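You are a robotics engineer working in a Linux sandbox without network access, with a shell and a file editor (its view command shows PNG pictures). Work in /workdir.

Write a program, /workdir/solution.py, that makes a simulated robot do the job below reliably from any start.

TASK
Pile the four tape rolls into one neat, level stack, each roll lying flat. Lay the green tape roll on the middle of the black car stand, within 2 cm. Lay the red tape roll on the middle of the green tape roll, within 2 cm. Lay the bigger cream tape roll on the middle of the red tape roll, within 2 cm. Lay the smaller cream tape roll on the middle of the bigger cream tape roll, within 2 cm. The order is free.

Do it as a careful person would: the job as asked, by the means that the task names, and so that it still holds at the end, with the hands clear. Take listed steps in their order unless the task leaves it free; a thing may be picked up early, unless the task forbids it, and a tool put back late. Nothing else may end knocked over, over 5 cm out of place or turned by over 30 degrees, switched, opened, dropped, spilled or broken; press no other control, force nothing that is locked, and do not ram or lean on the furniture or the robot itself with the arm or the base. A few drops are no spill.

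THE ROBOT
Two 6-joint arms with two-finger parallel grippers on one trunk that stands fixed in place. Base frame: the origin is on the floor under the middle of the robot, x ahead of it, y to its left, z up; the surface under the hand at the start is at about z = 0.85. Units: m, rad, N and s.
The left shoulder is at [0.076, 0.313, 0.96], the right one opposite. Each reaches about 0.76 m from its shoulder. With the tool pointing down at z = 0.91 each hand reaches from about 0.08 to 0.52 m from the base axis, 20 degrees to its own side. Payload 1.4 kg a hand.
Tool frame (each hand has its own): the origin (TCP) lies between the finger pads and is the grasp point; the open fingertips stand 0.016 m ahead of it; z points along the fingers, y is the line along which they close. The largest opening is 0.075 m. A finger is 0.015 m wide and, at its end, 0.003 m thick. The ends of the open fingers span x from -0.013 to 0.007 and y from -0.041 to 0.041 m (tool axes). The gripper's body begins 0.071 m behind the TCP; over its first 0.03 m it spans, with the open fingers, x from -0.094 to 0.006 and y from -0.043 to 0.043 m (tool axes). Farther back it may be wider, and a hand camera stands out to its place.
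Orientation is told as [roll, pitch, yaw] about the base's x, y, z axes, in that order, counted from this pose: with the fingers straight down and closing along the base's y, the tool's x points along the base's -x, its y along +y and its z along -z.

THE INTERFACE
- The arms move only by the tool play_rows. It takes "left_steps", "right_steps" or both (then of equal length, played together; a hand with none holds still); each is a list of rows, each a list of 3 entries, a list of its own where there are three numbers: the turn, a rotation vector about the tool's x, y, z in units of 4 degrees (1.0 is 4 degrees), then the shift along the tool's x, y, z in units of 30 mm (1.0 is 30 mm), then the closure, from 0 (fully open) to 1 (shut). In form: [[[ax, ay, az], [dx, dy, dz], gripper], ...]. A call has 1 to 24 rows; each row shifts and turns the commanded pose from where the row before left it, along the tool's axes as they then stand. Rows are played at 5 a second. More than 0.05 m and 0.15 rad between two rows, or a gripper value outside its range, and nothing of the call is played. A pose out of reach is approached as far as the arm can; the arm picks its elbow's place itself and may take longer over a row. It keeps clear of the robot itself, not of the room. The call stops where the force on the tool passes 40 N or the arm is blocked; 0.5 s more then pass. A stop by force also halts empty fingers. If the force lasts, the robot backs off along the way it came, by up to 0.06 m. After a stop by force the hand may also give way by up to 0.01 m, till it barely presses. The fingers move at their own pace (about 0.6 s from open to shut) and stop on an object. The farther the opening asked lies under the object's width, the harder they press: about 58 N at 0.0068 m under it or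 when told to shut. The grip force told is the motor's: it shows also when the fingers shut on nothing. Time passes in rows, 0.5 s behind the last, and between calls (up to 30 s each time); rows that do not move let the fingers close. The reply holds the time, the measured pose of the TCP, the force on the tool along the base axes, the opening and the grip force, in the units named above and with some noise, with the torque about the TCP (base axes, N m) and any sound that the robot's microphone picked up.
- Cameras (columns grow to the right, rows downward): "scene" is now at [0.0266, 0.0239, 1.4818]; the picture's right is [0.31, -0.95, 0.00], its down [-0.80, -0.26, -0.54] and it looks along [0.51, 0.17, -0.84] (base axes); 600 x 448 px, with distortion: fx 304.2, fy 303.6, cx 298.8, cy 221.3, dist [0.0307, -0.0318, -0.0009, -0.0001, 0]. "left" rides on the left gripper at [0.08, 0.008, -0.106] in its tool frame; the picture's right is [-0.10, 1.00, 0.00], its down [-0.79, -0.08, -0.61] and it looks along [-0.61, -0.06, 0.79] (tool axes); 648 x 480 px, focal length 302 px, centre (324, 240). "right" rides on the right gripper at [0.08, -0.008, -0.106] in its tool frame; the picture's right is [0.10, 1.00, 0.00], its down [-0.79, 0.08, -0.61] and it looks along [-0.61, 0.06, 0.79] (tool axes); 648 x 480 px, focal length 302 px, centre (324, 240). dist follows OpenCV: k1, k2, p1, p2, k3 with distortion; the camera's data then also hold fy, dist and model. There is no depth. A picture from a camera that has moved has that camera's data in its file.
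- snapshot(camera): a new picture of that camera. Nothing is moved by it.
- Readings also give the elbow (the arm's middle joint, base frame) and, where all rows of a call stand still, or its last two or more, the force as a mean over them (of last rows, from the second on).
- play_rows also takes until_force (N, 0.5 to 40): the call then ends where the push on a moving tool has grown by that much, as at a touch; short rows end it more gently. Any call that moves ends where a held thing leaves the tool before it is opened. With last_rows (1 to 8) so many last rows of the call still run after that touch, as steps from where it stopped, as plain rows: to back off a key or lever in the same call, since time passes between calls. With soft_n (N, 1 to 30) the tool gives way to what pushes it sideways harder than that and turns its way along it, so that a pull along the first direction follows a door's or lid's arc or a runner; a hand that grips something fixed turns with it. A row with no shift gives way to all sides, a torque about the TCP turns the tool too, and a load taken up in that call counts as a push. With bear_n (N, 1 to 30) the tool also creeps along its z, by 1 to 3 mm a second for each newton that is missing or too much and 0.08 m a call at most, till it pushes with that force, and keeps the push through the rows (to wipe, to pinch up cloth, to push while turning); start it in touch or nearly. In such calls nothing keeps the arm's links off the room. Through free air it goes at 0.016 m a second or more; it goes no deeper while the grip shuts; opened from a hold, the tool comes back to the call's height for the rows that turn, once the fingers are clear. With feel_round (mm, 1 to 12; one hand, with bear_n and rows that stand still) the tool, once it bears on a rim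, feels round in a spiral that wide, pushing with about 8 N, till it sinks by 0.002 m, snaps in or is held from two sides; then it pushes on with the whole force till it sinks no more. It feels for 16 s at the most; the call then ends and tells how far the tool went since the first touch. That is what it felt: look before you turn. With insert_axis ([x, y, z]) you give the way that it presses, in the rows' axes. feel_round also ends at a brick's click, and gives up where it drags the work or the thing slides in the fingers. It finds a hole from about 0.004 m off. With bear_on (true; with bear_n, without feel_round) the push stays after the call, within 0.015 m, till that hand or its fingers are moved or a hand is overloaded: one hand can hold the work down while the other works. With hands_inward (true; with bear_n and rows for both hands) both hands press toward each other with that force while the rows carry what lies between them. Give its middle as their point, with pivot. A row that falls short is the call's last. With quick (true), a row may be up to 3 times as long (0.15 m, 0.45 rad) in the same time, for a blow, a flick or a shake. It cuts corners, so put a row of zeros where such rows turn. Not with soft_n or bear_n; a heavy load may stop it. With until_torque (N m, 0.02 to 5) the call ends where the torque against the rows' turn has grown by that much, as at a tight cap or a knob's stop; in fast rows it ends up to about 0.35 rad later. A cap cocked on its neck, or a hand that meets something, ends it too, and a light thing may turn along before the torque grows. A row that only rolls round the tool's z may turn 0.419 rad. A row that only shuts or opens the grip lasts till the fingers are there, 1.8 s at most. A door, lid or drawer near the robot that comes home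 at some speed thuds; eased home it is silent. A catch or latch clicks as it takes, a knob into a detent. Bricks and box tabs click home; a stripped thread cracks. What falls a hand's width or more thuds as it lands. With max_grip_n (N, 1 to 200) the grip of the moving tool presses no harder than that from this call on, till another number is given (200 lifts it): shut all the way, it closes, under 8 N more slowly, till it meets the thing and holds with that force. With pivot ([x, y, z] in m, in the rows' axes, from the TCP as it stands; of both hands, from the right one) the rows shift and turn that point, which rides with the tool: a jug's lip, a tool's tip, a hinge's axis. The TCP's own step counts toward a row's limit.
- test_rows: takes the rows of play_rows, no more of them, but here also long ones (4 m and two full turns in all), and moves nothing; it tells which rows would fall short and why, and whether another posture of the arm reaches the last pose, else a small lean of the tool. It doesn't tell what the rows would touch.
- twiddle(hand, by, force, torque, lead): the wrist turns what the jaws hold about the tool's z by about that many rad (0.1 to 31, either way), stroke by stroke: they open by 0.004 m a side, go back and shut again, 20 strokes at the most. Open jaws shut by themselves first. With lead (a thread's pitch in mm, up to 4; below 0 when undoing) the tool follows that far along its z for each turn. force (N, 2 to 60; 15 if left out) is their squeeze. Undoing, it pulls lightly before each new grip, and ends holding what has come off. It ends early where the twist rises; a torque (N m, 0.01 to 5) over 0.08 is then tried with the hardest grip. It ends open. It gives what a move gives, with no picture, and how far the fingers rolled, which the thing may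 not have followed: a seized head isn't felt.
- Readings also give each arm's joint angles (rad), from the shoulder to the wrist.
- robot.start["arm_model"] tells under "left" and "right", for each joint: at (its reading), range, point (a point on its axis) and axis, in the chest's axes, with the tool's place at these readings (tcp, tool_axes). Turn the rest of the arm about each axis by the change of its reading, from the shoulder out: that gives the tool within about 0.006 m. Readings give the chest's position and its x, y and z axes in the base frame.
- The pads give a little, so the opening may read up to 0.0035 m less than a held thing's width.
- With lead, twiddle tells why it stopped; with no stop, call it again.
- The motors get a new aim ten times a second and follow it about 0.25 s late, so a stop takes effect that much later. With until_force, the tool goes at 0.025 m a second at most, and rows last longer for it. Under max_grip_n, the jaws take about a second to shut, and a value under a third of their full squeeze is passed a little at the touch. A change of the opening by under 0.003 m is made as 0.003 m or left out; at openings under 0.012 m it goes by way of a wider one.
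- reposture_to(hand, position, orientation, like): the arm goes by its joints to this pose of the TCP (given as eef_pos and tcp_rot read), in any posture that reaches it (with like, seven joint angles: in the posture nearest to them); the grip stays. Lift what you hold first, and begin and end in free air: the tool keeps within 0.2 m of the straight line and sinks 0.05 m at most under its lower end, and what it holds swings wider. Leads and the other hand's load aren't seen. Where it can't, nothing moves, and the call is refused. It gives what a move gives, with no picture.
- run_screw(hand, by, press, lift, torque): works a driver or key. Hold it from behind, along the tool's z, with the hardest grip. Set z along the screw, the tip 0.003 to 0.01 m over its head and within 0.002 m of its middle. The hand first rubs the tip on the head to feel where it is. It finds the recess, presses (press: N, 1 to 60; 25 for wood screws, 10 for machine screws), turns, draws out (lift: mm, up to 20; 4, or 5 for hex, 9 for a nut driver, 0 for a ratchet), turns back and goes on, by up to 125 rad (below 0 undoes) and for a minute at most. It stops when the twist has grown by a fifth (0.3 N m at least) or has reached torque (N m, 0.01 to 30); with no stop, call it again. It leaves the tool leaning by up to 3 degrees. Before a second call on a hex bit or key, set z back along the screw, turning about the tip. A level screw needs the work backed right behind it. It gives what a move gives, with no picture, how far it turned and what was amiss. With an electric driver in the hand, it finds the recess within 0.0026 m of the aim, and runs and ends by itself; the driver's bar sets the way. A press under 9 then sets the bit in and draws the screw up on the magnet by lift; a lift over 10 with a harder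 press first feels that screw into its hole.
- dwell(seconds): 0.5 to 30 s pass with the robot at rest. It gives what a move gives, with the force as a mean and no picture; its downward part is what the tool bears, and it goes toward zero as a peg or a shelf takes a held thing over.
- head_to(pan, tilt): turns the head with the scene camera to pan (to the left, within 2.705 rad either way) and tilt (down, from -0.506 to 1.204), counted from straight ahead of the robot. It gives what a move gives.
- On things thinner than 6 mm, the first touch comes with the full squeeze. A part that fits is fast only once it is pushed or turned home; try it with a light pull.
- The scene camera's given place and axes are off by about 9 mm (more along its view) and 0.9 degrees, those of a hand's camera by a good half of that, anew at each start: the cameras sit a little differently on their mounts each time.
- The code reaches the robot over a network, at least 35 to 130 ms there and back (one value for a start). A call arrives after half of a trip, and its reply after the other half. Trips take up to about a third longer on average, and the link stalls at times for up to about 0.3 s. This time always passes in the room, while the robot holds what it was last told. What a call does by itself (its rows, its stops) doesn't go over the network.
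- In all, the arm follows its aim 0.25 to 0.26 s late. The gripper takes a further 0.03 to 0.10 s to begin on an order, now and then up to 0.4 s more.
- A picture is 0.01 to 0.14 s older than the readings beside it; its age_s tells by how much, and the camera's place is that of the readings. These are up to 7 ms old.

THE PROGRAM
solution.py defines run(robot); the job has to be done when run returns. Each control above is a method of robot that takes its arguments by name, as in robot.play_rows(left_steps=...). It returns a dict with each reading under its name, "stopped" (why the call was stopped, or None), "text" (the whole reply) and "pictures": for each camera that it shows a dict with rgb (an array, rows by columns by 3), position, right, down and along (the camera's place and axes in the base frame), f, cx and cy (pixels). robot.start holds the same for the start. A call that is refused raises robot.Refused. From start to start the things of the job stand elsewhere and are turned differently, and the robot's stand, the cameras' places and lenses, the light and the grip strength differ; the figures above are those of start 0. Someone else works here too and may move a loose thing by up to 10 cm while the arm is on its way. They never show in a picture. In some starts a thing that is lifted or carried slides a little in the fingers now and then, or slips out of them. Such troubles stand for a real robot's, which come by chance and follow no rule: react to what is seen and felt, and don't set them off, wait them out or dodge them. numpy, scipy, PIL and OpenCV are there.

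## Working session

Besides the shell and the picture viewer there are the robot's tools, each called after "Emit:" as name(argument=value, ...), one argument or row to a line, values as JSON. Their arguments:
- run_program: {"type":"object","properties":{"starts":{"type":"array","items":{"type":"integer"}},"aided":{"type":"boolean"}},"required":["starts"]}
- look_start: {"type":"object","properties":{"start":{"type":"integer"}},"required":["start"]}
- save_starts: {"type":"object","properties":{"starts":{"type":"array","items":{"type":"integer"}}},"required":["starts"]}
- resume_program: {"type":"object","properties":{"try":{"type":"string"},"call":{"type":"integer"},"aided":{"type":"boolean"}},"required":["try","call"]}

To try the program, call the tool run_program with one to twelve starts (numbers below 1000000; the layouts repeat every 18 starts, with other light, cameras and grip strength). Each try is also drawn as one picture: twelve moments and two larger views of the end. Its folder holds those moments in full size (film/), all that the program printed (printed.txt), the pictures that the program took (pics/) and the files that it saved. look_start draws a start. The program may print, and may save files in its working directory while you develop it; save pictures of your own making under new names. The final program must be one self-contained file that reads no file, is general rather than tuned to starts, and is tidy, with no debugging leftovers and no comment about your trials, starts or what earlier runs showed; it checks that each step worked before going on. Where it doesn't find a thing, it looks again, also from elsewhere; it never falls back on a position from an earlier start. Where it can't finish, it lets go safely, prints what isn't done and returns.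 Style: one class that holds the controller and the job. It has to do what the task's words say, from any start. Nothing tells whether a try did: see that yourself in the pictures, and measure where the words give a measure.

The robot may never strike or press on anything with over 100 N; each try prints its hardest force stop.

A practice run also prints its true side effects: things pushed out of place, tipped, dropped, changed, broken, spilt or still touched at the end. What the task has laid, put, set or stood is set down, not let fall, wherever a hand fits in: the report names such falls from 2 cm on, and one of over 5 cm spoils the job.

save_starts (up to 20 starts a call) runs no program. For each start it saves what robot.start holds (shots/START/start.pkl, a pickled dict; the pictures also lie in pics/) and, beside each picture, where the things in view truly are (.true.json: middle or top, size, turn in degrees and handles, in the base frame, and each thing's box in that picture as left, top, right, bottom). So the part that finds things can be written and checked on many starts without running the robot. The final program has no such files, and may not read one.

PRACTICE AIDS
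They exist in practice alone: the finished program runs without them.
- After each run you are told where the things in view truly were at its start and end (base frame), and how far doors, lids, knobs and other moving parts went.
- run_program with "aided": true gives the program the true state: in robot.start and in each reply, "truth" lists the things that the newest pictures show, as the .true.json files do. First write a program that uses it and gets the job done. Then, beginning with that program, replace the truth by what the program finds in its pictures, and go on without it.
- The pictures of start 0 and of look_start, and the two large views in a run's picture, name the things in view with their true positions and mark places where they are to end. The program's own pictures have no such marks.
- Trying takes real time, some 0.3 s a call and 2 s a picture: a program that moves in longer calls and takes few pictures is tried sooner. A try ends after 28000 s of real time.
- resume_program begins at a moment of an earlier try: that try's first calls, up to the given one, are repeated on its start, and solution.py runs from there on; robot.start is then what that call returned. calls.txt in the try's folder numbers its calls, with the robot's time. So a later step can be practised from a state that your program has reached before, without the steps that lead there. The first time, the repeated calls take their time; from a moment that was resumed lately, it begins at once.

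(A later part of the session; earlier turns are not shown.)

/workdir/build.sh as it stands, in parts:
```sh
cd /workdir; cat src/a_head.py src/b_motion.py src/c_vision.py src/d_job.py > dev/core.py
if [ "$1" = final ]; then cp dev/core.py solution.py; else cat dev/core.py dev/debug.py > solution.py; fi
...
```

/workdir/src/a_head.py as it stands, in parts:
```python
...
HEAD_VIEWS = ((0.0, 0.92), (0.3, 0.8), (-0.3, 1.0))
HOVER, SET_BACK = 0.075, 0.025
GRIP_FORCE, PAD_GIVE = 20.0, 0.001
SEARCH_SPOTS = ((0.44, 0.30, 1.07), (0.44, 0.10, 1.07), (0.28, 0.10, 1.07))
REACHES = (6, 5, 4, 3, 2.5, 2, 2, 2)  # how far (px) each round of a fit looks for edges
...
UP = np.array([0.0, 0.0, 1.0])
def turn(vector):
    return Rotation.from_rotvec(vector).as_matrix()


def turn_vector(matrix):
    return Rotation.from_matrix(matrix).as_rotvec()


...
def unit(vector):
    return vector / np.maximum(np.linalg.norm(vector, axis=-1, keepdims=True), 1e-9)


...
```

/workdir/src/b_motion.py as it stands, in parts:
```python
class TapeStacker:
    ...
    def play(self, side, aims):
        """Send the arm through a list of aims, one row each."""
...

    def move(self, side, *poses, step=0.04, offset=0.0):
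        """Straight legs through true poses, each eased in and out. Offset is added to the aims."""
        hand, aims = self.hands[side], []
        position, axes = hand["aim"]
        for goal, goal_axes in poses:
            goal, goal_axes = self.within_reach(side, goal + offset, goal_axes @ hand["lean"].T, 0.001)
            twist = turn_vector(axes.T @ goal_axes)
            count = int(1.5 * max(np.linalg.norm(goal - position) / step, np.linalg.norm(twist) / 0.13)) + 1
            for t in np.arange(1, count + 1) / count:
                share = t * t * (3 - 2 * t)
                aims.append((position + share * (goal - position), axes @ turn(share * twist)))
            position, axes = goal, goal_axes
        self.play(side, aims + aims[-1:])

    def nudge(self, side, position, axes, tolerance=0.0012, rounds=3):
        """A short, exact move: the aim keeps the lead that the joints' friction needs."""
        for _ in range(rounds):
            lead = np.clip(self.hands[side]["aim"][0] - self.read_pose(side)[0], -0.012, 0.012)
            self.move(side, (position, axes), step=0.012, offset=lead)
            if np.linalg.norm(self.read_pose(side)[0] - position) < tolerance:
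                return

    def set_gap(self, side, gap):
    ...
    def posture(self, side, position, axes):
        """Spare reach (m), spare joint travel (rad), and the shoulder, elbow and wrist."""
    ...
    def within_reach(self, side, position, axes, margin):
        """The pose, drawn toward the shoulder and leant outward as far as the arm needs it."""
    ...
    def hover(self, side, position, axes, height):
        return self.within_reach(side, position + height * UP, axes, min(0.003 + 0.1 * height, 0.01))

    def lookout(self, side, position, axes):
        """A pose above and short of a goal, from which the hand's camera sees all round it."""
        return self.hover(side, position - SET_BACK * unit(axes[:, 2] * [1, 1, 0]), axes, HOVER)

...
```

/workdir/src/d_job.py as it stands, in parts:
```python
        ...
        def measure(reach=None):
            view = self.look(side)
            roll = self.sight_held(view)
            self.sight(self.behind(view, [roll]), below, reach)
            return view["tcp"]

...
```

```bash
cd /workdir && cat src/c_vision.py
```

```text
    # ------------------------------------------------------------------ pictures

    def make_view(self, picture, side=None):
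        """A picture with its camera and the colour maps that the searches use."""
        image = cv2.GaussianBlur(picture["rgb"].astype(np.float32), (0, 0), 0.7)
        pixels = image[::4, ::4].reshape(-1, 3)
        ranked = pixels[np.argsort(pixels.sum(1))]
        white = ranked[int(0.7 * len(ranked)):int(0.9 * len(ranked))].mean(0)
        image = image / np.maximum(white, 1.0)
        red, green, blue = np.moveaxis(image + 0.03, -1, 0)
        view = dict(
            side=side, image=image, light=image.mean(-1),
            green=ramp(1 - np.maximum(red, blue) / green, 0.08, 0.25),
            red=ramp(1 - np.maximum(green, blue) / red, 0.35, 0.55),
            cream=1 - 2 * blue / (red + green),
            position=np.array(picture["position"], float),
            axes=camera_axes(picture),
            focal=np.array([picture["f"], picture.get("fy", picture["f"])]),
            centre=np.array([picture["cx"], picture["cy"]]), dist=picture.get("dist"),
            covered=np.zeros(image.shape[:2], np.float32))
        if side:
            hand = self.hands[side]
            view["read_tool"] = view["axes"] @ hand["camera_axes"].T
            view["tcp"] = view["position"] - view["read_tool"] @ hand["camera_place"]
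            view["gap"] = self.gap(side)
            self.seat_camera(view)
            self.measure_mount(view)
            self.mask_gripper(view)
        return view

    def seat_camera(self, view):
        """Place a hand's camera by what is known of its mount and of the wrist's error."""
        hand = self.hands[view["side"]]
        shift = np.median(hand["mount_shifts"], axis=0) if hand["mount_shifts"] else 0.0
        view["tool"] = view["read_tool"] @ hand["lean"]
        view["position"] = view["tcp"] + view["tool"] @ (hand["camera_place"] + shift)
        view["axes"] = view["tool"] @ hand["camera_axes"]

    @staticmethod
    def project(view, points):
        local = (points - view["position"]) @ view["axes"]
        xy = local[..., :2] / np.maximum(local[..., 2:], 1e-3)
        if view["dist"] is not None:
            k1, k2, p1, p2, k3 = view["dist"]
            x, y = xy[..., 0], xy[..., 1]
            r2 = np.minimum(x * x + y * y, 2.0)
            radial = 1 + r2 * (k1 + r2 * (k2 + r2 * k3))
            xy = np.stack([x * radial + 2 * p1 * x * y + p2 * (r2 + 2 * x * x),
                           y * radial + 2 * p2 * x * y + p1 * (r2 + 2 * y * y)], -1)
        return xy * view["focal"] + view["centre"]

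    @staticmethod
    def sample(image, pixels, outside=None):
        """Values of an image at pixels given in an array of shape (rows, columns, 2)."""
        border = cv2.BORDER_REPLICATE if outside is None else cv2.BORDER_CONSTANT
        pixels = np.clip(pixels, -1e4, 1e4).astype(np.float32)
        return cv2.remap(image, pixels, None, cv2.INTER_LINEAR, borderMode=border,
                         borderValue=outside or 0.0)

    def on_hand(self, view, points):
        return self.project(view, view["tcp"] + points @ view["tool"].T)

    def measure_mount(self, view):
        """Find from the fingertips in the picture how the camera sits on its mount."""
        if view["gap"] < 0.04 or self.held:
            return
        hand = self.hands[view["side"]]
        tips = (FINGER_TIP + [0, view["gap"] / 2, 0]) * [[1, -1, 1], [1, 1, 1]]
        seen = [self.find_fingertip(view, pixel) for pixel in self.on_hand(view, tips)]
        if any(pixel is None for pixel in seen):
            return
        rays = unit(np.c_[(np.array(seen) - view["centre"]) / view["focal"], [1, 1]]
                    @ hand["camera_axes"].T)
        across = np.vstack([np.eye(3) - np.outer(ray, ray) for ray in rays])
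        wanted = np.r_[across[:3] @ tips[0], across[3:] @ tips[1]]
        place = np.linalg.lstsq(across, wanted, rcond=None)[0]
        shift = place - hand["camera_place"]
        if np.linalg.norm(across @ place - wanted) < 0.0015 and np.linalg.norm(shift) < 0.02:
            hand["mount_shifts"].append(shift)
            self.seat_camera(view)

    @staticmethod
    def find_fingertip(view, pixel):
        """The top of the dark wedge near a pixel, or None where its background is dark."""
        zoom, half = 4, 40
        left, top = np.round(pixel).astype(int) - half
        patch = view["light"][max(top, 0):top + 2 * half, max(left, 0):left + 2 * half]
        if patch.shape != (2 * half, 2 * half):
            return None
        patch = cv2.resize(patch, None, fx=zoom, fy=zoom, interpolation=cv2.INTER_LINEAR)
        dark, bright = np.percentile(patch[-40:], 10), np.median(patch[:40])
        if dark > 0.6 * bright:
            return None
        labels = cv2.connectedComponents((patch < (dark + bright) / 2).astype(np.uint8))[1]
        lowest = labels[-1][labels[-1] > 0]
        if not len(lowest):
            return None
        wedge = labels == np.bincount(lowest).argmax()
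        widths = wedge.sum(1) / zoom
        row = int(np.argmax(widths >= 2))
        if not 2 * zoom < row < len(wedge) - 14 * zoom:
            return None
        if widths[row + 3 * zoom] > 11 or not 7 < widths[row + 12 * zoom] < 21:
            return None
        column = np.nonzero(wedge[row + zoom])[0].mean()
        return np.array([left + (column + 0.5) / zoom - 0.5, top + row / zoom - 0.5])

    def mask_gripper(self, view):
        view["fingers"] = np.zeros_like(view["covered"])
        for sign in (-1, 1):
            hull = (FINGER_HULL + [0, view["gap"] / 2, 0]) * [1, sign, 1]
            self.paint(view["fingers"], self.on_hand(view, hull), 4)
        rail = self.on_hand(view, RAIL_EDGE)
        self.paint(view["covered"], np.vstack([rail, rail + [0, 300]]), 4)

    @staticmethod
    def paint(mask, pixels, margin):
        hull = cv2.convexHull(np.round(np.clip(pixels, -1e4, 1e4)).astype(np.int32))
        cv2.fillConvexPoly(mask, hull, 1.0)
        cv2.polylines(mask, [hull], True, 1.0, 2 * margin)

    def behind(self, view, things):
        """The same view with everything masked that these rolls cover."""
        view = dict(view, covered=view["covered"].copy())
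        for thing in things:
            self.paint(view["covered"], self.project(view, self.outline(view, thing)[0]),
                       3 if view["side"] else 1)
        return view

    def visible(self, view, points, pixels):
        hidden = self.sample(view["covered"], pixels, 1.0) > 0.5
        if view["side"]:
            beside = np.abs((points - view["tcp"]) @ view["tool"][:, 1]) > view["gap"] / 2 + 0.003
            hidden |= beside & (self.sample(view["fingers"], pixels) > 0.5)
        return ~hidden

    # ------------------------------------------------------------------ coarse search

    def probe(self, view, key, points):
        """Map values at points of shape (guesses, samples, 3); NaN where they are hidden."""
        pixels = self.project(view, points)
        return np.where(self.visible(view, points, pixels), self.sample(view[key], pixels), np.nan)

    @staticmethod
    def average(values, otherwise):
        """Mean of each row's visible values; rows with few of them lean toward a default."""
        count = np.isfinite(values).sum(1)
        missing = np.maximum(0.35 * values.shape[1] - count, 0.0)
        return (np.nansum(values, 1) + missing * otherwise) / (count + missing)

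    def roll_scores(self, view, name, middles, on_bench):
        """How well a roll lying flat at each of these middles explains the picture (0 to 1)."""
        roll = ROLLS[name]
        radius, core, top = roll["radius"], roll["core"], roll["height"] / 2
        toward = unit((view["position"] - middles) * [1, 1, 0])[:, None]
        across = np.cross(UP, toward)

        def ring(size, height, angles):
            return middles[:, None] + height * UP + size * (
                toward * np.cos(angles)[:, None] + across * np.sin(angles)[:, None])

        full, near = np.linspace(0, 2 * np.pi, 12, endpoint=False), np.linspace(-1.2, 1.2, 7)
        face = ring((radius + core) / 2, top, full)
        wall = np.hstack([ring(radius, 0.5 * top, near), ring(radius, -0.5 * top, near)])
        outside = np.hstack([ring(radius + 0.006, -top, near), ring(radius + 0.006, top, near + np.pi),
                             ring(radius + 0.006, 0.0, np.array([-1.5, 1.5]))])
        clear = 1.0
        if on_bench:
            clear = ramp(self.average(ramp(self.probe(view, "light", outside), 0.4, 0.65), 1.0), 0.3, 0.75)
        if roll["tint"] != "cream":
            tint = roll["tint"]
            taped = self.average(self.probe(view, tint, np.hstack([face, wall])), 0.0)
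            bare = np.hstack([ring(0.7 * core, top, full), outside])
            return clear * (taped - self.average(self.probe(view, tint, bare), 0.3))
        disc = np.hstack([ring(0.65 * core, top, full), ring(0.0, top, full[:3])])
        face_light, disc_light = self.probe(view, "light", face), self.probe(view, "light", disc)
        bright, dark = self.average(face_light, 0.0), self.average(disc_light, 1.0)
        uneven = (self.average(np.abs(face_light - bright[:, None]), 0.2)
                  + self.average(np.abs(disc_light - dark[:, None]), 0.2))
        contrast = (bright - dark - uneven) / np.maximum(bright, 0.6)
        yellow = self.average(ramp(self.probe(view, "cream", wall), 0.0, 0.07), 0.5)
        lit = ramp(self.average(self.probe(view, "light", wall), 0.6), 0.25, 0.45)
        plain = 1 - self.average(self.probe(view, "green", wall) + self.probe(view, "red", wall), 0.0)
        return clear * contrast / 0.6 * lit * (0.6 + 0.4 * yellow) * ramp(plain, 0.4, 0.9)

    def stand_scores(self, view, middles, yaw):
        """How well the stand, with its top's middle at each of these places, fits (0 to 1)."""
        pose = turn(UP * yaw)
        inside, outside = [], []
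        for plate, facing in zip(STAND_PLATES, (-1, 1)):
            rim, normals = self.plate_rim(plate, 4)
            normals = normals @ pose.T
            rim = middles[:, None] + rim @ pose.T + UP * (plate[4] - STAND_HEIGHT)
            free = facing * ((view["position"] - rim) * normals).sum(-1) > 0
            inside.append(self.probe(view, "light", rim - 0.006 * normals))
            outside.append(np.where(free, self.probe(view, "light", rim + 0.009 * normals), np.nan))
        return (self.average(ramp(np.hstack(outside), 0.45, 0.65), 0.3)
                - self.average(ramp(np.hstack(inside), 0.45, 0.65), 1.0))

    def search(self, view, name, places, on_bench):
        """Up to four likely, distinct places for a thing, as things with a score."""
        places = np.vstack([part[self.promising(view, name, part)]
                            for part in np.array_split(places, len(places) // 20000 + 1)])
        if not len(places):
            return []
        parts = np.array_split(places, len(places) // 5000 + 1)
        yaws = np.arange(18) * np.pi / 18 if name == STAND else np.zeros(1)
        scores = np.array([np.concatenate([self.stand_scores(view, part, yaw) if name == STAND
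                                           else self.roll_scores(view, name, part, on_bench)
                                           for part in parts]) for yaw in yaws])
        yaws, scores, found = yaws[scores.argmax(0)], scores.max(0), []
        while len(found) < 4 and scores.max() > (0.45 if name == STAND else 0.3):
            best = scores.argmax()
            found.append(dict(name=name, at=places[best], pose=turn(UP * yaws[best]), score=scores[best]))
            scores[np.linalg.norm(places - places[best], axis=1) < 0.02] = 0.0
        return found

    def promising(self, view, name, places):
        """A quick test that rules out most places: some of the thing's colour has to be there."""
        cross = np.array([[1, 0, 0], [0, 1, 0], [-1, 0, 0], [0, -1, 0]])
        if name == STAND:
            light = self.probe(view, "light", places[:, None] + 0.034 * cross)
            return ((light > 0.7).sum(1) < 2) & (light < 0.7).any(1)
        roll = ROLLS[name]
        face = places[:, None] + UP * roll["height"] / 2
        if roll["tint"] == "cream":
            return (self.probe(view, "light", face + 0.4 * roll["core"] * cross) < 0.75).any(1)
        return (self.probe(view, roll["tint"], face + 0.026 * cross) > 0.4).any(1)

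    # ------------------------------------------------------------------ edge fit

    @staticmethod
    def plate_rim(plate, count):
        """Points along a rounded plate's rim and their outward normals, in its own axes."""
        length, width, corner = plate[:3]
        points, normals = [], []
        for quarter in range(4):
            out, along = turn(UP * quarter * np.pi / 2).T[:2]
            depth, half = (length, width) if quarter % 2 == 0 else (width, length)
            points += [out * depth + along * (half - corner) * t for t in np.linspace(-1, 1, count)]
            normals += [out] * count + [unit(out + along)]
            points.append(out * (depth - corner) + along * (half - corner) + normals[-1] * corner)
        return np.array(points), np.array(normals)

    def outline(self, view, thing):
        """A thing's edges as this camera sees them.

        Gives points, the edge's direction at each, a direction out of the shape, and a sign:
        1 where the picture must get brighter outward, -1 darker, 0 where it may do either.
        """
        eye = (view["position"] - thing["at"]) @ thing["pose"]
        parts = self.stand_edges(eye) if thing["name"] == STAND else self.roll_edges(thing["name"], eye)
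        points, outward = (np.vstack([part[i] for part in parts]) for i in (0, 1))
        along = np.vstack([np.broadcast_to(part[2], part[0].shape) for part in parts])
        signs = np.concatenate([np.full(len(part[0]), part[3]) for part in parts])
        shape = thing["pose"].T @ thing.get("squash", np.eye(3))
        return thing["at"] + points @ shape, along @ shape, outward @ shape, signs

    @staticmethod
    def roll_edges(name, eye):
        roll = ROLLS[name]
        radius, top = roll["radius"], UP * roll["height"] / 2 * (1 if eye[2] >= 0 else -1)
        bearing = np.arctan2(eye[1], eye[0])
        grazing = np.arccos(min(1.0, radius / max(np.hypot(eye[0], eye[1]), 1e-6)))
        angles = (np.arange(48) - 23.5) * np.pi / 24
        out = np.c_[np.cos(bearing + angles), np.sin(bearing + angles), 0 * angles]
        along, near = np.cross(UP, out), np.abs(angles) < grazing
        face_seen = abs(eye[2]) - abs(top[2]) > 0.05 * np.linalg.norm(eye)
        rim = near | face_seen
        parts = [(out[rim] * radius + top, out[rim], along[rim], 0),
                 (out[near] * radius - top, out[near], along[near], 0)]
        for angle in (bearing - grazing, bearing + grazing) if grazing > 0.3 else ():
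            flank = np.tile([np.cos(angle), np.sin(angle), 0.0], (7, 1))
            parts.append((flank * radius + np.linspace(-0.7, 0.7, 7)[:, None] * top, flank, UP, 0))
        if face_seen and roll["hole"]:
            parts += [(out * roll["core"] + top, out, along, -1), (out * roll["hole"] + top, out, along, 1)]
        elif face_seen:
            parts.append((out * roll["core"] + top, out, along, 1))
        return parts

    def stand_edges(self, eye):
        parts = []
        for plate, other in zip(STAND_PLATES, STAND_PLATES[::-1]):
            rim, normals = self.plate_rim(plate, 14)
            facing = ((eye - rim) * normals).sum(1) > 0
            rim = rim + UP * (np.where(facing, plate[3], plate[4])[:, None] - STAND_HEIGHT)
            # An edge that is seen against the other plate, or hidden by it, doesn't show.
            shows = np.ones(len(rim), bool)
            for level in other[3:]:
                share = (level - STAND_HEIGHT - eye[2]) / (rim[:, 2:] - eye[2])
                shows &= (np.abs(eye + share * (rim - eye))[:, :2] > np.add(other[:2], 0.003)).any(1)
            parts.append((rim[shows], normals[shows], np.cross(UP, normals[shows]), 1))
        return parts

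    def find_edges(self, view, pixels, normals, signs, reach):
        """Offset (px) and strength of the likeliest edge along each normal."""
        steps = np.arange(-reach - 1.0, reach + 1.01, 0.5)
        colours = self.sample(view["image"], pixels[:, None] + steps[:, None] * normals[:, None])
        change = colours[:, 2:] - colours[:, :-2]
        brighter = change.mean(-1)
        strength = np.sqrt(brighter ** 2 + 3 * ((change - brighter[..., None]) ** 2).mean(-1))
        strength *= brighter * signs[:, None] >= 0
        before, here, after = strength[:, :-2], strength[:, 1:-1], strength[:, 2:]
        steps = steps[2:-2]
        peaks = np.where((here >= before) & (here > after), here, 0.0)
        chosen = np.arange(len(pixels)), np.argmax(np.sqrt(peaks) * np.exp(-(steps / reach) ** 2), 1)
        bend = np.minimum(before - 2 * here + after, -1e-9)[chosen]
        return steps[chosen[1]] + np.clip(0.25 * (before - after)[chosen] / bend, -0.5, 0.5), peaks[chosen]

    def fit(self, view, start, spread, tilt_spread, reaches=REACHES):
        """Fit a thing's pose to the picture's edges, held near its start by the two spreads.

        The result's support is the share of its visible edges that the picture confirms.
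        """
        thing = dict(start, support=0.0, shown=0.0)
        yaw_spread = 0.3 if thing["name"] == STAND else 1e-3
        stiffness = 1 / np.r_[np.broadcast_to(spread, 3), tilt_spread, tilt_spread, yaw_spread] ** 2
        for reach in reaches:
            points, along, outward, signs = self.outline(view, thing)
            if not len(points):
                break
            pixels = self.project(view, points)
            normals = unit(self.project(view, points + 1e-4 * along) - pixels)[:, ::-1] * [1, -1]

            def motion(direction):
                return ((self.project(view, points + 1e-4 * direction) - pixels) * normals).sum(1) / 1e-4

            normals *= np.where(motion(outward) < 0, -1, 1)[:, None]
            shown = self.visible(view, points[None], pixels[None])[0]
            tube = signs < 0
            offsets, strengths = self.find_edges(view, pixels, normals, np.maximum(signs, 0), reach)
            if tube.any():
                inner = self.find_edges(self.tinted(view, thing), pixels[tube], normals[tube],
                                        -signs[tube], reach)
                offsets[tube], strengths[tube] = inner
            weights = shown * ramp(strengths, 0.008, 0.05) / (1 + (offsets / (0.25 * reach)) ** 2)
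            slopes = np.array([motion(axis) for axis in np.eye(3)]
                              + [motion(np.cross(axis, points - thing["at"])) for axis in np.eye(3)]).T
            strayed = np.r_[thing["at"] - start["at"], turn_vector(thing["pose"] @ start["pose"].T)]
            step = np.linalg.solve(slopes.T @ (slopes * weights[:, None]) + np.diag(stiffness),
                                   slopes.T @ (weights * offsets) - stiffness * strayed)
            confirmed = shown & (np.abs(offsets) < 1.0) & (strengths > 0.015)
            thing.update(at=thing["at"] + step[:3], pose=squared_up(turn(step[3:]) @ thing["pose"]),
                         support=confirmed.sum() / max(shown.sum(), 20), shown=shown.mean())
        return thing

    @staticmethod
    def tinted(view, thing):
        """The view with the roll's tint in place of its colours."""
        return dict(image=cv2.merge([0.3 * view[ROLLS[thing["name"]]["tint"]]] * 3))
```

```bash
cd /workdir && cat src/d_job.py
```

```text
    # ------------------------------------------------------------------ finding things

    def look(self, camera):
        picture = self.robot.snapshot(camera=camera)["pictures"][camera]
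        return self.make_view(picture, camera if camera in SIDES else None)

    def matches(self, view, name, places, on_bench=False):
        """The thing fitted to the picture at each of the places that explain it well."""
        found = []
        for start in self.search(view, name, places, on_bench):
            if not view["side"]:
                thing = self.fit(view, start, [0.01, 0.01, 0.0005], 0.002, (3, 2.5, 2, 2))
            elif name == STAND:
                thing = self.fit(view, start, 0.012, 0.04, (16, 13, 10, 8) + REACHES)
            else:
                thing = self.fit(view, start, 0.012, 0.05)
            if thing["support"] > 0.55 and thing["shown"] > 0.2:
                found.append(dict(thing, merit=thing["score"] + thing["support"], rough=not view["side"]))
        return found

    @staticmethod
    def best(found):
        return max(found, key=lambda thing: thing["merit"], default=None)

    def find_near(self, view, name, middle, reach):
        """Find a thing around where it is expected. A hand's camera also judges its height."""
        heights = around(0.016, 0.008) if view["side"] else [0.0]
        offsets = around(reach, self.search_step(name))
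        return self.best(self.matches(view, name, middle + grid(offsets, offsets, heights)))

    @staticmethod
    def search_step(name):
        return 0.007 if name == STAND else 0.002 if ROLLS[name]["tint"] == "cream" else 0.004

    def find_anywhere(self, view, name):
        """Find a thing on the bench, the stand or the stack, but not where the hands missed it."""
        step = self.search_step(name)
        height = STAND_HEIGHT if name == STAND else ROLLS[name]["height"] / 2
        places = grid(np.arange(*WORK_AREA[0], step), np.arange(*WORK_AREA[1], step), [BENCH_Z + height])
        found = self.matches(view, name, places, on_bench=True)
        if name != STAND:
            stand, (length, width) = self.things[STAND], STAND_PLATES[0][:2]
            places = [stand["at"] + grid(around(length, step), around(width, step), [height]) @ stand["pose"].T]
            if self.stack:
                top = self.things[ORDER[len(self.stack) - 1]]
                places.append(self.seat(name, top) + grid(around(0.024, step), around(0.024, step), [0.0]))
            found += self.matches(view, name, np.vstack(places))
        for thing in found:
            thing["doubts"] = sum(other == name and np.linalg.norm(at - thing["at"]) < 0.02
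                                  for other, at in self.false_leads)
            thing["merit"] -= 0.4 * thing["doubts"]
        return self.best([dict(thing, rough=True) for thing in found if thing["doubts"] < 2])

    def missing(self, seen):
        """What the next step needs and hasn't been seen, or None."""
        needed = [STAND] + ([] if self.held else ORDER[len(self.stack):][:1])
        return next((name for name in needed if name not in seen), None)

    def survey(self):
        """Look over the bench with the hands out of the way, till the next step's things are found."""
        for side in SIDES:
            self.park(side)
        seen = set()
        for pan, tilt in HEAD_VIEWS:
            if np.abs(np.subtract(self.state["head pan, tilt"], (pan, tilt))).max() > 0.03:
                self.robot.head_to(pan=pan, tilt=tilt)
                self.state = self.robot.dwell(seconds=0.5)
            view = self.look("scene")
            if self.scene_shifts:
                view["position"] = view["position"] + np.median(self.scene_shifts, axis=0)
            self.bare_spots = self.find_bare_spots(view)
            seen |= self.read_scene(view)
            if not self.missing(seen):
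                return
        while self.missing(seen):
            seen.add(self.search_with_hands(self.missing(seen)))

    def read_scene(self, view):
        """Bring the things' places and the stack's height up to date; gives the names seen."""
        stand = None
        if self.stack:
            middle = np.r_[self.things[STAND]["at"][:2], BENCH_Z + STAND_HEIGHT]
            stand = self.find_near(view, STAND, middle, 0.02)
        stand = stand or self.find_anywhere(view, STAND)
        if not stand:
            return set()
        self.things[STAND] = stand
        for name, offset in zip(ORDER, self.stack):
            self.things[name] = dict(name=name, at=stand["at"] + offset, pose=np.eye(3), rough=True)
        while self.stack and not self.stack_top_in_place(view):
            self.stack.pop()
            print(f"The {ORDER[len(self.stack)]} is no longer in its place.")
        seen = {STAND, *ORDER[:len(self.stack)]}
        for name in ORDER[len(self.stack):]:
            thing = None if self.held and name == self.held["name"] else self.find_anywhere(view, name)
            if thing:
                self.things[name] = thing
                seen.add(name)
        return seen

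    def stack_top_in_place(self, view):
        """Whether the stack's top roll is seen where it was laid, or the next one lies on it."""
        top = self.things[ORDER[len(self.stack) - 1]]
        thing = self.find_near(view, top["name"], top["at"], 0.012)
        if thing:
            return apart(thing["at"], top["at"]) < 0.013
        return not self.held and any(self.find_near(view, name, self.seat(name, top), 0.024)
                                     for name in ORDER[len(self.stack):][:1])

    def find_bare_spots(self, view):
        spots = grid(np.arange(0.33, 0.58, 0.03), around(0.36, 0.03), [BENCH_Z])
        patch = grid(around(0.048, 0.008), around(0.048, 0.008), [0.0])
        light = np.nan_to_num(self.probe(view, "light", spots[:, None] + patch))
        return spots[light.min(1) > 0.6]

    def search_with_hands(self, name):
        """Look from above with the hands' cameras for what the scene camera doesn't show."""
        for side in SIDES:
            for spot in () if self.held and self.held["side"] == side else SEARCH_SPOTS:
                position = np.multiply(spot, [1, SIDES[side], 1])
                axes = tool_axes(self.bearing(side, position), np.radians(20))
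                self.travel(side, self.within_reach(side, position, axes, 0.02))
                thing = self.find_anywhere(self.look(side), name)
                if thing:
                    self.things[name] = thing
                    self.park(side)
                    return name
            self.park(side)
        self.false_leads.clear()
        raise RuntimeError(f"the {name} is not to be seen")

    def sight(self, view, name, reach=None, level=True):
        """Measure a known thing with a hand's camera.

        With a reach it is searched for; without, it has just been measured from nearby.
        """
        known = self.things[name]
        thing = None if reach else self.fit(view, known, 0.004, 0.012)
        if not thing or thing["support"] < 0.6:
            thing = self.find_near(view, name, known["at"], reach or 0.02)
        if not thing:
            self.false_leads.append((name, known["at"]))
            raise RuntimeError(f"the {name} is not where it was")
        if level:
            self.level_by(view, thing)
        if known.get("rough") and apart(thing["at"], known["at"]) < 0.035:
            self.learn_scene_shift((thing["at"] - known["at"]) * [1, 1, 0])
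        self.things[name] = dict(thing, rough=False)
        return self.things[name]

    def level_by(self, view, thing):
        """Learn the wrist's error from a thing that lies flat, as its axis shows what is up."""
        hand = self.hands[view["side"]]
        if slant(thing) < np.radians(5.0 if hand["levelled"] else 9.0):
            upright = turn_between(thing["pose"][:, 2], UP)
            hand.update(lean=squared_up(view["read_tool"].T @ upright @ view["tool"]), levelled=True)
            self.seat_camera(view)
            thing.update(at=view["tcp"] + upright @ (thing["at"] - view["tcp"]), pose=upright @ thing["pose"])

    def learn_scene_shift(self, miss):
        """Move the scene camera, and all that only it has seen, toward what a hand saw."""
        before = np.median(self.scene_shifts, axis=0) if self.scene_shifts else np.zeros(3)
        self.scene_shifts.append(before + miss)
        for thing in self.things.values():
            if thing.get("rough"):
                thing["at"] = thing["at"] + np.median(self.scene_shifts, axis=0) - before

    def sight_held(self, view):
        """Measure how the roll sits in the fingers; gives it as a thing in the base frame."""
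        held, tcp, tool = self.held, view["tcp"], view["tool"]
        squeezed = max(1 - (view["gap"] + PAD_GIVE) / (2 * ROLLS[held["name"]]["radius"]), 0.0)
        start = dict(name=held["name"], at=tcp + tool @ held["at"], pose=tool @ held["pose"],
                     squash=np.eye(3) - squeezed * np.outer(tool[:, 1], tool[:, 1]))
        thing = self.fit(view, start, 0.003, 0.04)
        if thing["support"] < 0.75:
            starts = [dict(start, at=start["at"] + tool @ [x, 0.0, z], pose=turn(tool[:, 1] * angle) @ start["pose"])
                      for x, z, angle in grid(around(0.006, 0.006), [-0.004, 0.0, 0.005, 0.01], around(0.25, 0.25))]
            slid = max((self.fit(view, guess, 0.005, 0.1) for guess in starts), key=lambda fitted: fitted["support"])
            if slid["support"] > thing["support"] + 0.08:
                thing = slid
        if thing["support"] < 0.5:
            raise RuntimeError(f"the {held['name']} can't be made out in the fingers")
        held.update(at=tool.T @ (thing["at"] - tcp), pose=tool.T @ thing["pose"])
        return thing

    # ------------------------------------------------------------------ taking a roll

    def pick(self, name):
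        side, axes = self.plan_pick(name, SIDES)
        self.set_gap(side, self.opening(name))

        def goal(standoff):
            return self.hover(side, self.grip_point(name, self.things[name]["at"], axes), axes, standoff)

        for _ in range(3):
            expected = self.things[name]["at"]
            self.travel(side, self.lookout(side, *goal(0.0)))
            thing = self.sight(self.look(side), name, 0.045)
            axes = self.plan_pick(name, [side])[1]
            if apart(thing["at"], expected) < 0.025:
                break
        height = ROLLS[name]["height"]
        self.travel(side, goal(height + 0.03))
        for standoff, tolerance in ((height + 0.006, 0.0025), (0.0, 0.002)):
            for _ in range(4):
                self.nudge(side, *goal(standoff))
                view = self.look(side)
                thing = self.sight(view, name)
                if np.linalg.norm(goal(standoff)[0] - view["tcp"]) < tolerance:
                    break
        if np.linalg.norm(view["tcp"] - self.grip_point(name, thing["at"], axes)) > 0.008:
            raise RuntimeError(f"the fingers don't get round the {name}")
        self.set_gap(side, 0.0)
        if abs(self.gap(side) - 2 * ROLLS[name]["radius"] + 0.002) > 0.006:
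            self.set_gap(side, self.opening(name))
            raise RuntimeError(f"the grasp missed the {name}")
        tool = view["tool"]
        self.held = dict(side=side, name=name, troubles=0, pose=tool.T @ thing["pose"],
                         at=tool.T @ (thing["at"] - view["tcp"]) * [1, 0, 1])
        self.withdraw(side, 0.04)
        self.sight_held(self.look(side))

    # ------------------------------------------------------------------ laying it down

    def carrying_pose(self, middle, heading):
        """The tool's pose that holds the roll level with its middle at a place."""
        normal = self.held["pose"][:, 2]
        axes = tool_axes(heading, np.arctan2(-normal[0], -normal[2]))
        axes = turn_between(axes @ normal, UP) @ axes
        return middle - axes @ self.held["at"], axes

    def place(self, aside=False):
        """Lay the held roll on the stack, or on the bench if it has to be taken anew."""
        side, name = self.held["side"], self.held["name"]
        spot, heading = self.plan_place(side, name, aside)
        if spot is None:
            self.lay_on_stack(side, name, heading)
        else:
            self.travel(side, self.hover(side, *self.carrying_pose(spot, heading), 0.05))
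            self.lower_to_touch(side, *self.carrying_pose(spot + 0.02 * UP, heading))
            self.let_go()

    def lay_on_stack(self, side, name, heading):
        below = self.support_of(name)["name"]

        def goal(standoff):
            return self.hover(side, *self.carrying_pose(self.seat(name, self.things[below]), heading), standoff)

        def measure(reach=None):
            view = self.look(side)
            roll = self.sight_held(view)
            self.sight(self.behind(view, [roll]), below, reach)
            return view["tcp"]

        for _ in range(3):
            expected = self.things[below]["at"]
            self.travel(side, self.lookout(side, *goal(0.0)))
            measure(0.045)
            if apart(self.things[below]["at"], expected) < 0.025:
                break
        self.move(side, goal(0.045), step=0.02)
        for standoff, tolerance in ((0.022, 0.004), (0.007, 0.0015)):
            for _ in range(4):
                self.nudge(side, *goal(standoff))
                tcp = measure()
                if apart(goal(standoff)[0], tcp) < tolerance:
                    break
        if apart(tcp, self.carrying_pose(self.seat(name, self.things[below]), heading)[0]) > 0.008:
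            raise RuntimeError(f"the {side} arm doesn't bring the {name} over the stack")
        for _ in range(4):
            self.nudge(side, *goal(-0.001), rounds=1)
            if measure()[2] - goal(0.0)[0][2] < 0.0015:
                break
        self.let_go()
        self.check_laid(side, name)

    def lower_to_touch(self, side, position, axes):
        """From a pose, go down in short steps till the hand no longer follows."""
        self.move(side, (position, axes), step=0.015)
        heights = []
        for depth in np.arange(1, 18) * 0.003:
            self.move(side, (position - depth * UP, axes), step=0.015)
            heights.append(self.read_pose(side)[0][2])
            if len(heights) > 3 and heights[-3] - heights[-1] < 0.0015:
                return

    def let_go(self):
        side, name = self.held["side"], self.held["name"]
        position, axes = self.pose(side)
        self.things[name] = dict(name=name, at=position + axes @ self.held["at"], pose=np.eye(3))
        self.held = None
        self.set_gap(side, self.opening(name))
        self.withdraw(side, ROLLS[name]["height"] + 0.025)

    def check_laid(self, side, name):
        """Count the roll as stacked if the hand's camera shows it flat and centred."""
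        self.tries[name] += 1
        view = self.look(side)
        roll = self.sight(view, name, 0.016)
        support = self.sight(self.behind(view, [roll]), self.support_of(name)["name"], level=False)
        miss = roll["at"] - self.seat(name, support)
        allowed = 0.015 if self.tries[name] > 1 else 0.01 if support["name"] == STAND else 0.006
        if slant(roll) > np.radians(5.0) or abs(miss[2]) > 0.005:
            raise RuntimeError(f"the {name} does not lie flat on the {support['name']}")
        if apart(miss, 0.0) > allowed:
            raise RuntimeError(f"the {name} lies {1000 * apart(miss, 0.0):.0f} mm off its place")
        base = self.stack[-1] + UP * ROLLS[support["name"]]["height"] / 2 if self.stack else 0.0
        self.stack.append(base + np.r_[miss[:2], ROLLS[name]["height"] / 2])
        print(f"The {name} lies on the {support['name']}, {1000 * apart(miss, 0.0):.0f} mm off its middle.")

    # ------------------------------------------------------------------ the job

    def work_round(self):
        """Look over the bench and move the next roll; gives True once the stack is complete."""
        self.survey()
        if len(self.stack) == len(ORDER):
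            return True
        if not self.held:
            self.pick(ORDER[len(self.stack)])
        self.place(aside=self.held["troubles"] > 1 or self.held["name"] != ORDER[len(self.stack)])
        return False

    def give_up(self):
        """Set down what is held, take the hands away and tell what is left."""
        for _ in range(3):
            try:
                if self.held:
                    self.place(aside=True)
                for side in SIDES:
                    self.park(side)
                break
            except (RuntimeError, self.robot.Refused) as trouble:
                print(f"Trouble while clearing away: {trouble}.")
        left = ORDER[len(self.stack):]
        print(f"Not done: laying the {', the '.join(left)}." if left else "Not done: the last look at the stack.")

    def do_job(self):
        for _ in range(MAX_ROUNDS):
            try:
                if self.work_round():
                    print("The four rolls are stacked on the car stand.")
                    return
            except (RuntimeError, self.robot.Refused) as trouble:
                print(f"Looking again: {trouble}.")
                if self.held:
                    self.held["troubles"] += 1
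        self.give_up()


def run(robot):
    TapeStacker(robot).do_job()
```

```bash
cd /workdir && cat dev/debug.py && cat dev/sum.py && cat dev/replay.py && cat dev/err.py && cat dev/mont.py && ls runs dev
```

```text
# ---------------- development only
import pickle, time, builtins, traceback
_out=open('out.txt','w')
def print(*a):
    builtins.print(*a,file=_out,flush=True)
np.set_printoptions(precision=4,suppress=True,linewidth=170)
class Spy:
    def __init__(s,r): s.r=r; s.start=r.start; s.Refused=r.Refused; s.n=0; s.truth=r.start.get('truth')
    def __getattr__(s,k):
        def f(**kw):
            o=getattr(s.r,k)(**kw); s.n+=1
            if o.get('truth'): s.truth=o['truth']
            for l in o['text'].split('\n'):
                if not l.startswith(('left_','right_','time','chest','head pan','taken','left joints','right joints')): print('   !!',s.n,l[:230])
            if o.get('stopped'): print('   !! stopped',o['stopped'])
            return o
        return f
mm=lambda v:np.round(np.asarray(v)*1e3,1)
class Debug(TapeStacker):
    log=[];k=0
    def look(s,c):
        v=super().look(c); s.k+=1; v['k']=s.k; v['drawn']=np.clip(v['image'][...,::-1]*190,0,255).astype(np.uint8).copy()
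        tr=[(t['name'][:1],*t['centre']) for t in (s.robot.truth or []) if 'tape' in t['name'] or 'stand' in t['name']]
        print(f" #{s.k} call {s.robot.n} t={s.state['time']:.0f} {c}", (f"tcp {v['tcp']} F {s.state[c+'_force']} gap {v['gap']}" if c!='scene' else tr))
        s.log.append(dict(k=s.k,cam=c,state={k:x for k,x in s.state.items() if k not in('pictures','truth')},hands=pickle.loads(pickle.dumps(s.hands)),held=pickle.loads(pickle.dumps(s.held)),things=pickle.loads(pickle.dumps(s.things)),stack=list(s.stack),shifts=list(s.scene_shifts),truth=s.robot.truth))
        s.draw(v,None); return v
    def draw(s,v,t,col=(255,0,255)):
        if t:
            P=s.outline(v,t)[0];u=s.project(v,P);ok=s.visible(v,P[None],u[None])[0]
            for x in u[ok]: cv2.circle(v['drawn'],tuple(np.round(x).astype(int).tolist()),0,col)
        cv2.putText(v['drawn'],str(v['k']),(5,25),0,0.8,(0,255,255),2)
        cv2.imwrite('v%03d.jpg'%v['k'],v['drawn'])
    def sight(s,v,name,reach=None,**kw):
        k=s.things[name]['at']; t=super().sight(v,name,reach,**kw); s.draw(v,t)
        h=s.hands[v['side']]
        print(f"    {name}: {t['at']} d {mm(t['at']-k)} sl {np.degrees(slant(t)):.0f} sup {t['support']:.2f} shown {t['shown']:.2f} sc {t.get('score',0):.2f} lean {np.degrees(turn_vector(h['lean'])).round(1)}", ('mount %s'%mm(h['mount_shifts'][-1]) if reach and h['mount_shifts'] else ''))
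        return t
    def sight_held(s,v):
        t=super().sight_held(v); s.draw(v,t,(255,255,0))
        print(f"    held {t['at']} in tool {mm(s.held['at'])} n {s.held['pose'][:,2].round(3)} tilt {np.degrees(np.arccos(t['pose'][2,2])):.1f} sup {t['support']:.2f}")
        return t
    def read_scene(s,v):
        seen=super().read_scene(v)
        for n in seen: s.draw(v,s.things[n])
        print('    scene',len(s.stack),' | '.join(f"{n[:5]} {s.things[n]['at'].round(3)} {s.things[n].get('score',0):.2f}/{s.things[n].get('support',0):.2f}" for n in [STAND]+ORDER if n in seen))
        return seen
    def plan_pick(s,name,sides):
        r=super().plan_pick(name,sides); print('  plan',name,r[0],'tilt %.0f'%np.degrees(np.arccos(-r[1][2,2])),'swing %.0f'%np.degrees(np.arctan2(r[1][1,2],r[1][0,2])-s.bearing(r[0],s.things[name]['at']))); return r
    def plan_place(s,side,name,aside):
        r=super().plan_place(side,name,aside); print('  place',r); return r
    plays=[]
    def play(s,side,aims):
        a0=s.hands[side]['aim'];r0=s.read_pose(side);q0=s.state[side+'_joint angles']
        try: super().play(side,aims)
        finally: s.plays.append((side,len(aims),a0,r0,aims,s.read_pose(side),s.state[side+'_force'],q0,s.state[side+'_joint angles'],s.robot.n,bool(s.held)))
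    def set_gap(s,side,g):
        super().set_gap(side,g); print('  gap',g,'->',s.gap(side),s.state[side+'_grasp_force'])
def run(robot):
    d=Debug(Spy(robot))
    try: d.do_job()
    except Exception: print(traceback.format_exc()); raise
    finally: pickle.dump(d.log,open('log.pkl','wb')); pickle.dump(d.plays,open('plays.pkl','wb'))
import sys,glob,re
for d in sorted(glob.glob(f'runs/{sys.argv[1]}_start*'),key=lambda s:int(s.split('start')[1])):
    L=open(d+'/out.txt').read().split('\n')
    looks=sum(l.startswith(' #') for l in L)
    sup=lambda key:[float(re.search(r'sup ([\d.]+)',l).group(1)) for l in L if re.match(key,l)]
    h=sup(r'    held');o=sup(r'    (green|red|big|small|car)')
    offs=[re.search(r'(\d+) mm off its middle',l).group(1) for l in L if 'off its middle' in l]
    plans=[]
    for l in L:
        m=re.match(r'  plan (\w+).* (left|right) tilt (\d+) swing (-?\d+)',l)
        if m:
            if plans and plans[-1][0]==m.group(1)[0]: plans.pop()
            plans.append(m.group(1)[0]+':'+m.group(2)[0]+m.group(3)+'/'+m.group(4))
    print(d[5:],'looks',looks,'held sup %.2f'%min(h+[1]),'other %.2f'%min(o+[1]),'offs',','.join(offs),' '.join(plans),'DONE' if any('four rolls' in l for l in L) else 'NOT DONE')
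    k='';n=0
    for l in L:
        if l.startswith(' #'): k=l.split()[0]
        if re.search('Looking again|!!|Not done|Trouble|Error|no longer|place .array',l) and n<int(sys.argv[2] if len(sys.argv)>2 else 8): print('     ',k,l.strip()[:170]); n+=1
import sys,pickle,json,time,types,glob,copy
exec(open('dev/core.py').read())
np.set_printoptions(precision=4,suppress=True,linewidth=170)
mm=lambda v:np.round(np.asarray(v)*1e3,1)
def pic(f):
    p=json.load(open(f[:-4]+'.json')); p=dict(p.get('camera',p)) if isinstance(p.get('camera'),dict) else p
    p['rgb']=cv2.imread(f)[...,::-1].copy(); return p
_c={}
def load(run):
    if run not in _c:
        fs=[f for f in sorted(glob.glob(f'runs/{run}/pics/*.png'),key=lambda f:int(f.split('/')[-1].split('_')[0])) if not f.split('/')[-1].startswith('000')]
        _c[run]=(pickle.load(open(f'runs/{run}/log.pkl','rb')),fs)
    return _c[run]
def at(run,k):
    L,fs=load(run); l=copy.deepcopy(L[k-1])
    t=TapeStacker.__new__(TapeStacker)
    t.state=l['state'];t.hands=l['hands'];t.held=l['held'];t.things=l['things'];t.stack=l['stack'];t.scene_shifts=l['shifts'];t.false_leads=[];t.tries=dict.fromkeys(ORDER,0)
    v=t.make_view(pic(fs[k-1]),None if l['cam']=='scene' else l['cam'])
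    if l['cam']=='scene' and t.scene_shifts: v['position']=v['position']+np.median(t.scene_shifts,axis=0)
    return t,v,l
def show(t,v,things,half=60,z=4):
    im=np.clip(v['image'][...,::-1]*190,0,255).astype(np.uint8)
    c=np.clip(t.project(v,things[0]['at']).astype(int),half,np.array(im.shape[1::-1])-half)
    im=cv2.resize(im[c[1]-half:c[1]+half,c[0]-half:c[0]+half],None,fx=z,fy=z,interpolation=cv2.INTER_CUBIC)
    for th,col in zip(things,[(255,0,255),(255,255,0),(0,255,0)]):
        P=t.outline(v,th)[0];u=t.project(v,P);ok=t.visible(v,P[None],u[None])[0]
        for x in (u[ok]-c+half+0.5)*z-0.5: cv2.circle(im,tuple(np.round(x).astype(int).tolist()),1,col,-1)
    return im
def sheet(ims,n=3):
    while len(ims)%n and len(ims)>n: ims.append(ims[0]*0)
    cv2.imwrite('/tmp/h.png',np.vstack([np.hstack(ims[i:i+n]) for i in range(0,len(ims),n)]))
import sys,glob,re,pickle,numpy as np
np.set_printoptions(precision=0,suppress=True)
for d in sorted(glob.glob('runs/00[56]_start*')):
    L=pickle.load(open(d+'/log.pkl','rb'));row=[];prev=None
    for a,b in zip(L,L[1:]):
        if b['held'] and not a['held']:
            n=b['held']['name'];m=b['things'][n]['at']
            c=min((np.array(t['centre']) for t in a['truth'] if 'tape' in t['name']),key=lambda c:np.linalg.norm(c-m))
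            row.append(f"{n[0]}{a['cam'][0]} q3 {a['state'][a['cam']+'_joint angles'][3]:.2f} {(c-m)*1e3}")
    print(d[5:],' | '.join(row))
import sys,cv2,numpy as np
d=sys.argv[1];ims=[]
for a in sys.argv[2:]:
    im=cv2.imread(f'runs/{d}/v{int(a):03d}.jpg')
    if im.shape[1]==600: c=im[90:330,140:460]
    else: c=im[100:340,164:484]
    c=cv2.resize(c,None,fx=1.6,fy=1.6,interpolation=cv2.INTER_CUBIC);cv2.putText(c,a,(5,25),0,.8,(0,255,255),2);ims.append(c)
while len(ims)%3 and len(ims)>3: ims.append(ims[0]*0)
cv2.imwrite('/tmp/h.png',np.vstack([np.hstack(ims[i:i+3]) for i in range(0,len(ims),3)]))
dev:
base.py
c1.py
c2.py
calib.py
core.py
debug.py
err.py
exp1.py
exp2.py
kin.py
mont.py
raw.py
replay.py
sum.py
t1.py
t2.py
t3.py
t4.py

runs:
002_start0
003_start0
004_start0
004_start3
005_start0
005_start3
005_start4
005_start8
006_start12
006_start13
006_start14
006_start17
007_start14
008_start14
009_start14
010_start14
```

```bash
cd /workdir && cp -r src src_v2 && python3 - <<'EOF'
import re
p='src/b_motion.py'; s=open(p).read()
old=s[s.index("    def move(self, side"):s.index("    def nudge(self, side")]
new='''    def move(self, side, *poses, step=0.04, offset=0.0):
        """Straight legs through true poses, each eased in and out. Offset is added to the aims.

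        A nearly straight arm strays from its readings when it bends fast, so it goes slowly there.
        """
        hand, aims = self.hands[side], []
        position, axes = hand["aim"]
        times = np.linspace(0, 1, 101)
        shares = (times * times * (3 - 2 * times))[:, None]
        for goal, goal_axes in poses:
            goal, goal_axes = self.within_reach(side, goal + offset, goal_axes @ hand["lean"].T, 0.001)
            shift, twist = goal - position, turn_vector(axes.T @ goal_axes)
            reach = self.posture(side, position + shares * shift, axes @ turn(shares * twist))[0]
            stretching = np.abs(np.diff(np.maximum(reach, 0.0015) ** -0.5)) / STRETCH_PER_ROW
            moving = 1.5 * max(np.linalg.norm(shift) / step, np.linalg.norm(twist) / 0.13) * np.diff(times)
            rows = np.r_[0.0, np.cumsum(np.maximum(stretching, moving) + 1e-6)]
            for share in np.interp(np.linspace(0, rows[-1], int(rows[-1]) + 2)[1:], rows, shares[:, 0]):
                aims.append((position + share * shift, axes @ turn(share * twist)))
            position, axes = goal, goal_axes
        self.play(side, aims + aims[-1:])

'''
s=s.replace(old,new)
s=s.replace('''        return self.hover(side, position - SET_BACK * unit(axes[:, 2] * [1, 1, 0]), axes, HOVER)''',
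'''        position = position + HOVER * UP - SET_BACK * unit(axes[:, 2] * [1, 1, 0])
        return self.within_reach(side, position, axes, 0.015)''')
open(p,'w').write(s)
p='src/a_head.py'; s=open(p).read()
s=s.replace("HOVER, SET_BACK = 0.075, 0.025\n","HOVER, SET_BACK = 0.075, 0.025\nSTRETCH_PER_ROW = 0.4  # change of 1 / sqrt(spare reach)\n")
open(p,'w').write(s)
p='src/d_job.py'; s=open(p).read()
s=s.replace('''            self.false_leads.append((name, known["at"]))
            raise''','''            if known.get("rough"):
                self.false_leads.append((name, known["at"]))
            raise''')
old=s[s.index("        for _ in range(4):\n            self.nudge(side, *goal(-0.001), rounds=1)"):s.index("        self.let_go()\n        self.check_laid")]
new='''        for _ in range(4):
            start, aimed = tcp[2], self.hands[side]["aim"][0][2]
            self.nudge(side, *goal(-0.001), rounds=1)
            tcp = measure()
            above = tcp[2] - goal(0.0)[0][2]
            if above < 0.002 or above < 0.006 and start - tcp[2] < 0.001:
                break
        if above > 0.008:
            raise RuntimeError(f"the {name} doesn't get down onto the {below}")
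        self.ease_off(side, aimed - self.hands[side]["aim"][0][2] - (start - tcp[2]))
'''
s=s.replace(old,new)
s=s.replace('''    def let_go(self):''','''    def ease_off(self, side, depth):
        """Take back the part of a descent that the hand didn't follow, so that it stops pressing."""
        position, axes = self.hands[side]["aim"]
        if depth > 0.002:
            self.play(side, [(position + depth * UP, axes)] * 2)

    def let_go(self):''')
s=s.replace('''            if len(heights) > 3 and heights[-3] - heights[-1] < 0.0015:
                return
''','''            if len(heights) > 3 and heights[-3] - heights[-1] < 0.0015:
                break
        self.ease_off(side, 0.005)
''')
open(p,'w').write(s)
EOF
sh build.sh && cat dev/t3.py && cat dev/exp2.py
```

```text
import sys,pickle,json,time,types
exec(open('dev/core.py').read())
exec('def truth'+open('dev/t1.py').read().split('def truth')[1].split('def mkT')[0])
np.set_printoptions(precision=3,suppress=True,linewidth=160)
for s in range(18):
    d=pickle.load(open(f'shots/{s}/start.pkl','rb'));t=TapeStacker(types.SimpleNamespace(start=d));tr=truth(s)
    t0=time.time();v=t.make_view(d['pictures']['scene']);seen=t.read_scene(v)
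    line=f'{s:2d} '+' | '.join(f"{t.things[n]['score']:.2f}/{t.things[n]['support']:.2f} {np.linalg.norm(t.things[n]['at']-tr[n])*1e3:3.0f}" if n in seen else '      -      ' for n in [STAND]+ORDER)+' %.1fs '%(time.time()-t0)
    yaw=[x['yaw'] for x in json.load(open(f'shots/{s}/pics/000_scene.true.json'))['things']+json.load(open(f'shots/{s}/pics/000_right.true.json'))['things'] if x['name']=='car stand'][0]
    t.things={n:dict(name=n,at=tr[n],pose=turn(UP*np.radians(yaw))) for n in tr}
    t.bare_spots=grid(np.arange(0.33, 0.58, 0.03), around(0.36, 0.03), [BENCH_Z]);t0=time.time()
    for n in ORDER:
        for leg in range(3):
            side,ax=t.plan_pick(n,SIDES);tilt=np.arccos(-ax[2,2]);c=t.pose_costs(side,n,t.things[n]['at'][None],np.array([tilt]))[0][0,0]
            t.held=dict(name=n,side=side,pose=ax.T);spot,hd=t.plan_place(side,n);t.held=None
            goal=t.seat(n,t.support_of(n)) if spot is None else spot
            c2=t.pose_costs(side,n,goal[None],np.array([tilt]))[0][0,0]
            line+=f" {side[0]}{np.degrees(tilt):.0f}({c:.1f},{c2:.1f}){'' if spot is None else '>'}"
            t.things[n]['at']=goal
            if spot is None:break
    print(line,'%.1fs'%(time.time()-t0))
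def run(robot):
    np.set_printoptions(precision=4,suppress=True,linewidth=170)
    s=robot.dwell(seconds=0.5); s['pictures']={c:robot.snapshot(camera=c)['pictures'][c] for c in SIDES}
    robot.start.update(s)
    t=TapeStacker(robot); side='right'
    t.hands[side]['closure']=0.28
    f=open('out.txt','w')
    for tilt,z0 in ((30,0.885),(50,0.885),(58,0.895),(66,0.915)):
        p=np.array([0.58,-0.30,z0]); ax=tool_axes(0.0,np.radians(tilt))
        t.move(side,(p+0.03*UP,ax)); t.move(side,(p,ax),step=0.01); t.state=robot.dwell(seconds=2.0)
        out=[]
        for k in range(1,17):
            t.move(side,(p-0.004*k*UP,ax)); r,a=t.read_pose(side); out.append((round((p[2]-0.004*k-0.85)*1e3),round((r[2]-0.85)*1e3,1),round(np.degrees(np.arccos(-a[2,2])),1),t.state['right_force'][2]))
            if r[2]-(p[2]-0.004*k)>0.022: break
        print(tilt,out,file=f,flush=True)
        cv2.imwrite(f'm{tilt}.png',robot.snapshot(camera='right')['pictures']['right']['rgb'][...,::-1])
        t.move(side,(p+0.03*UP,ax))
```

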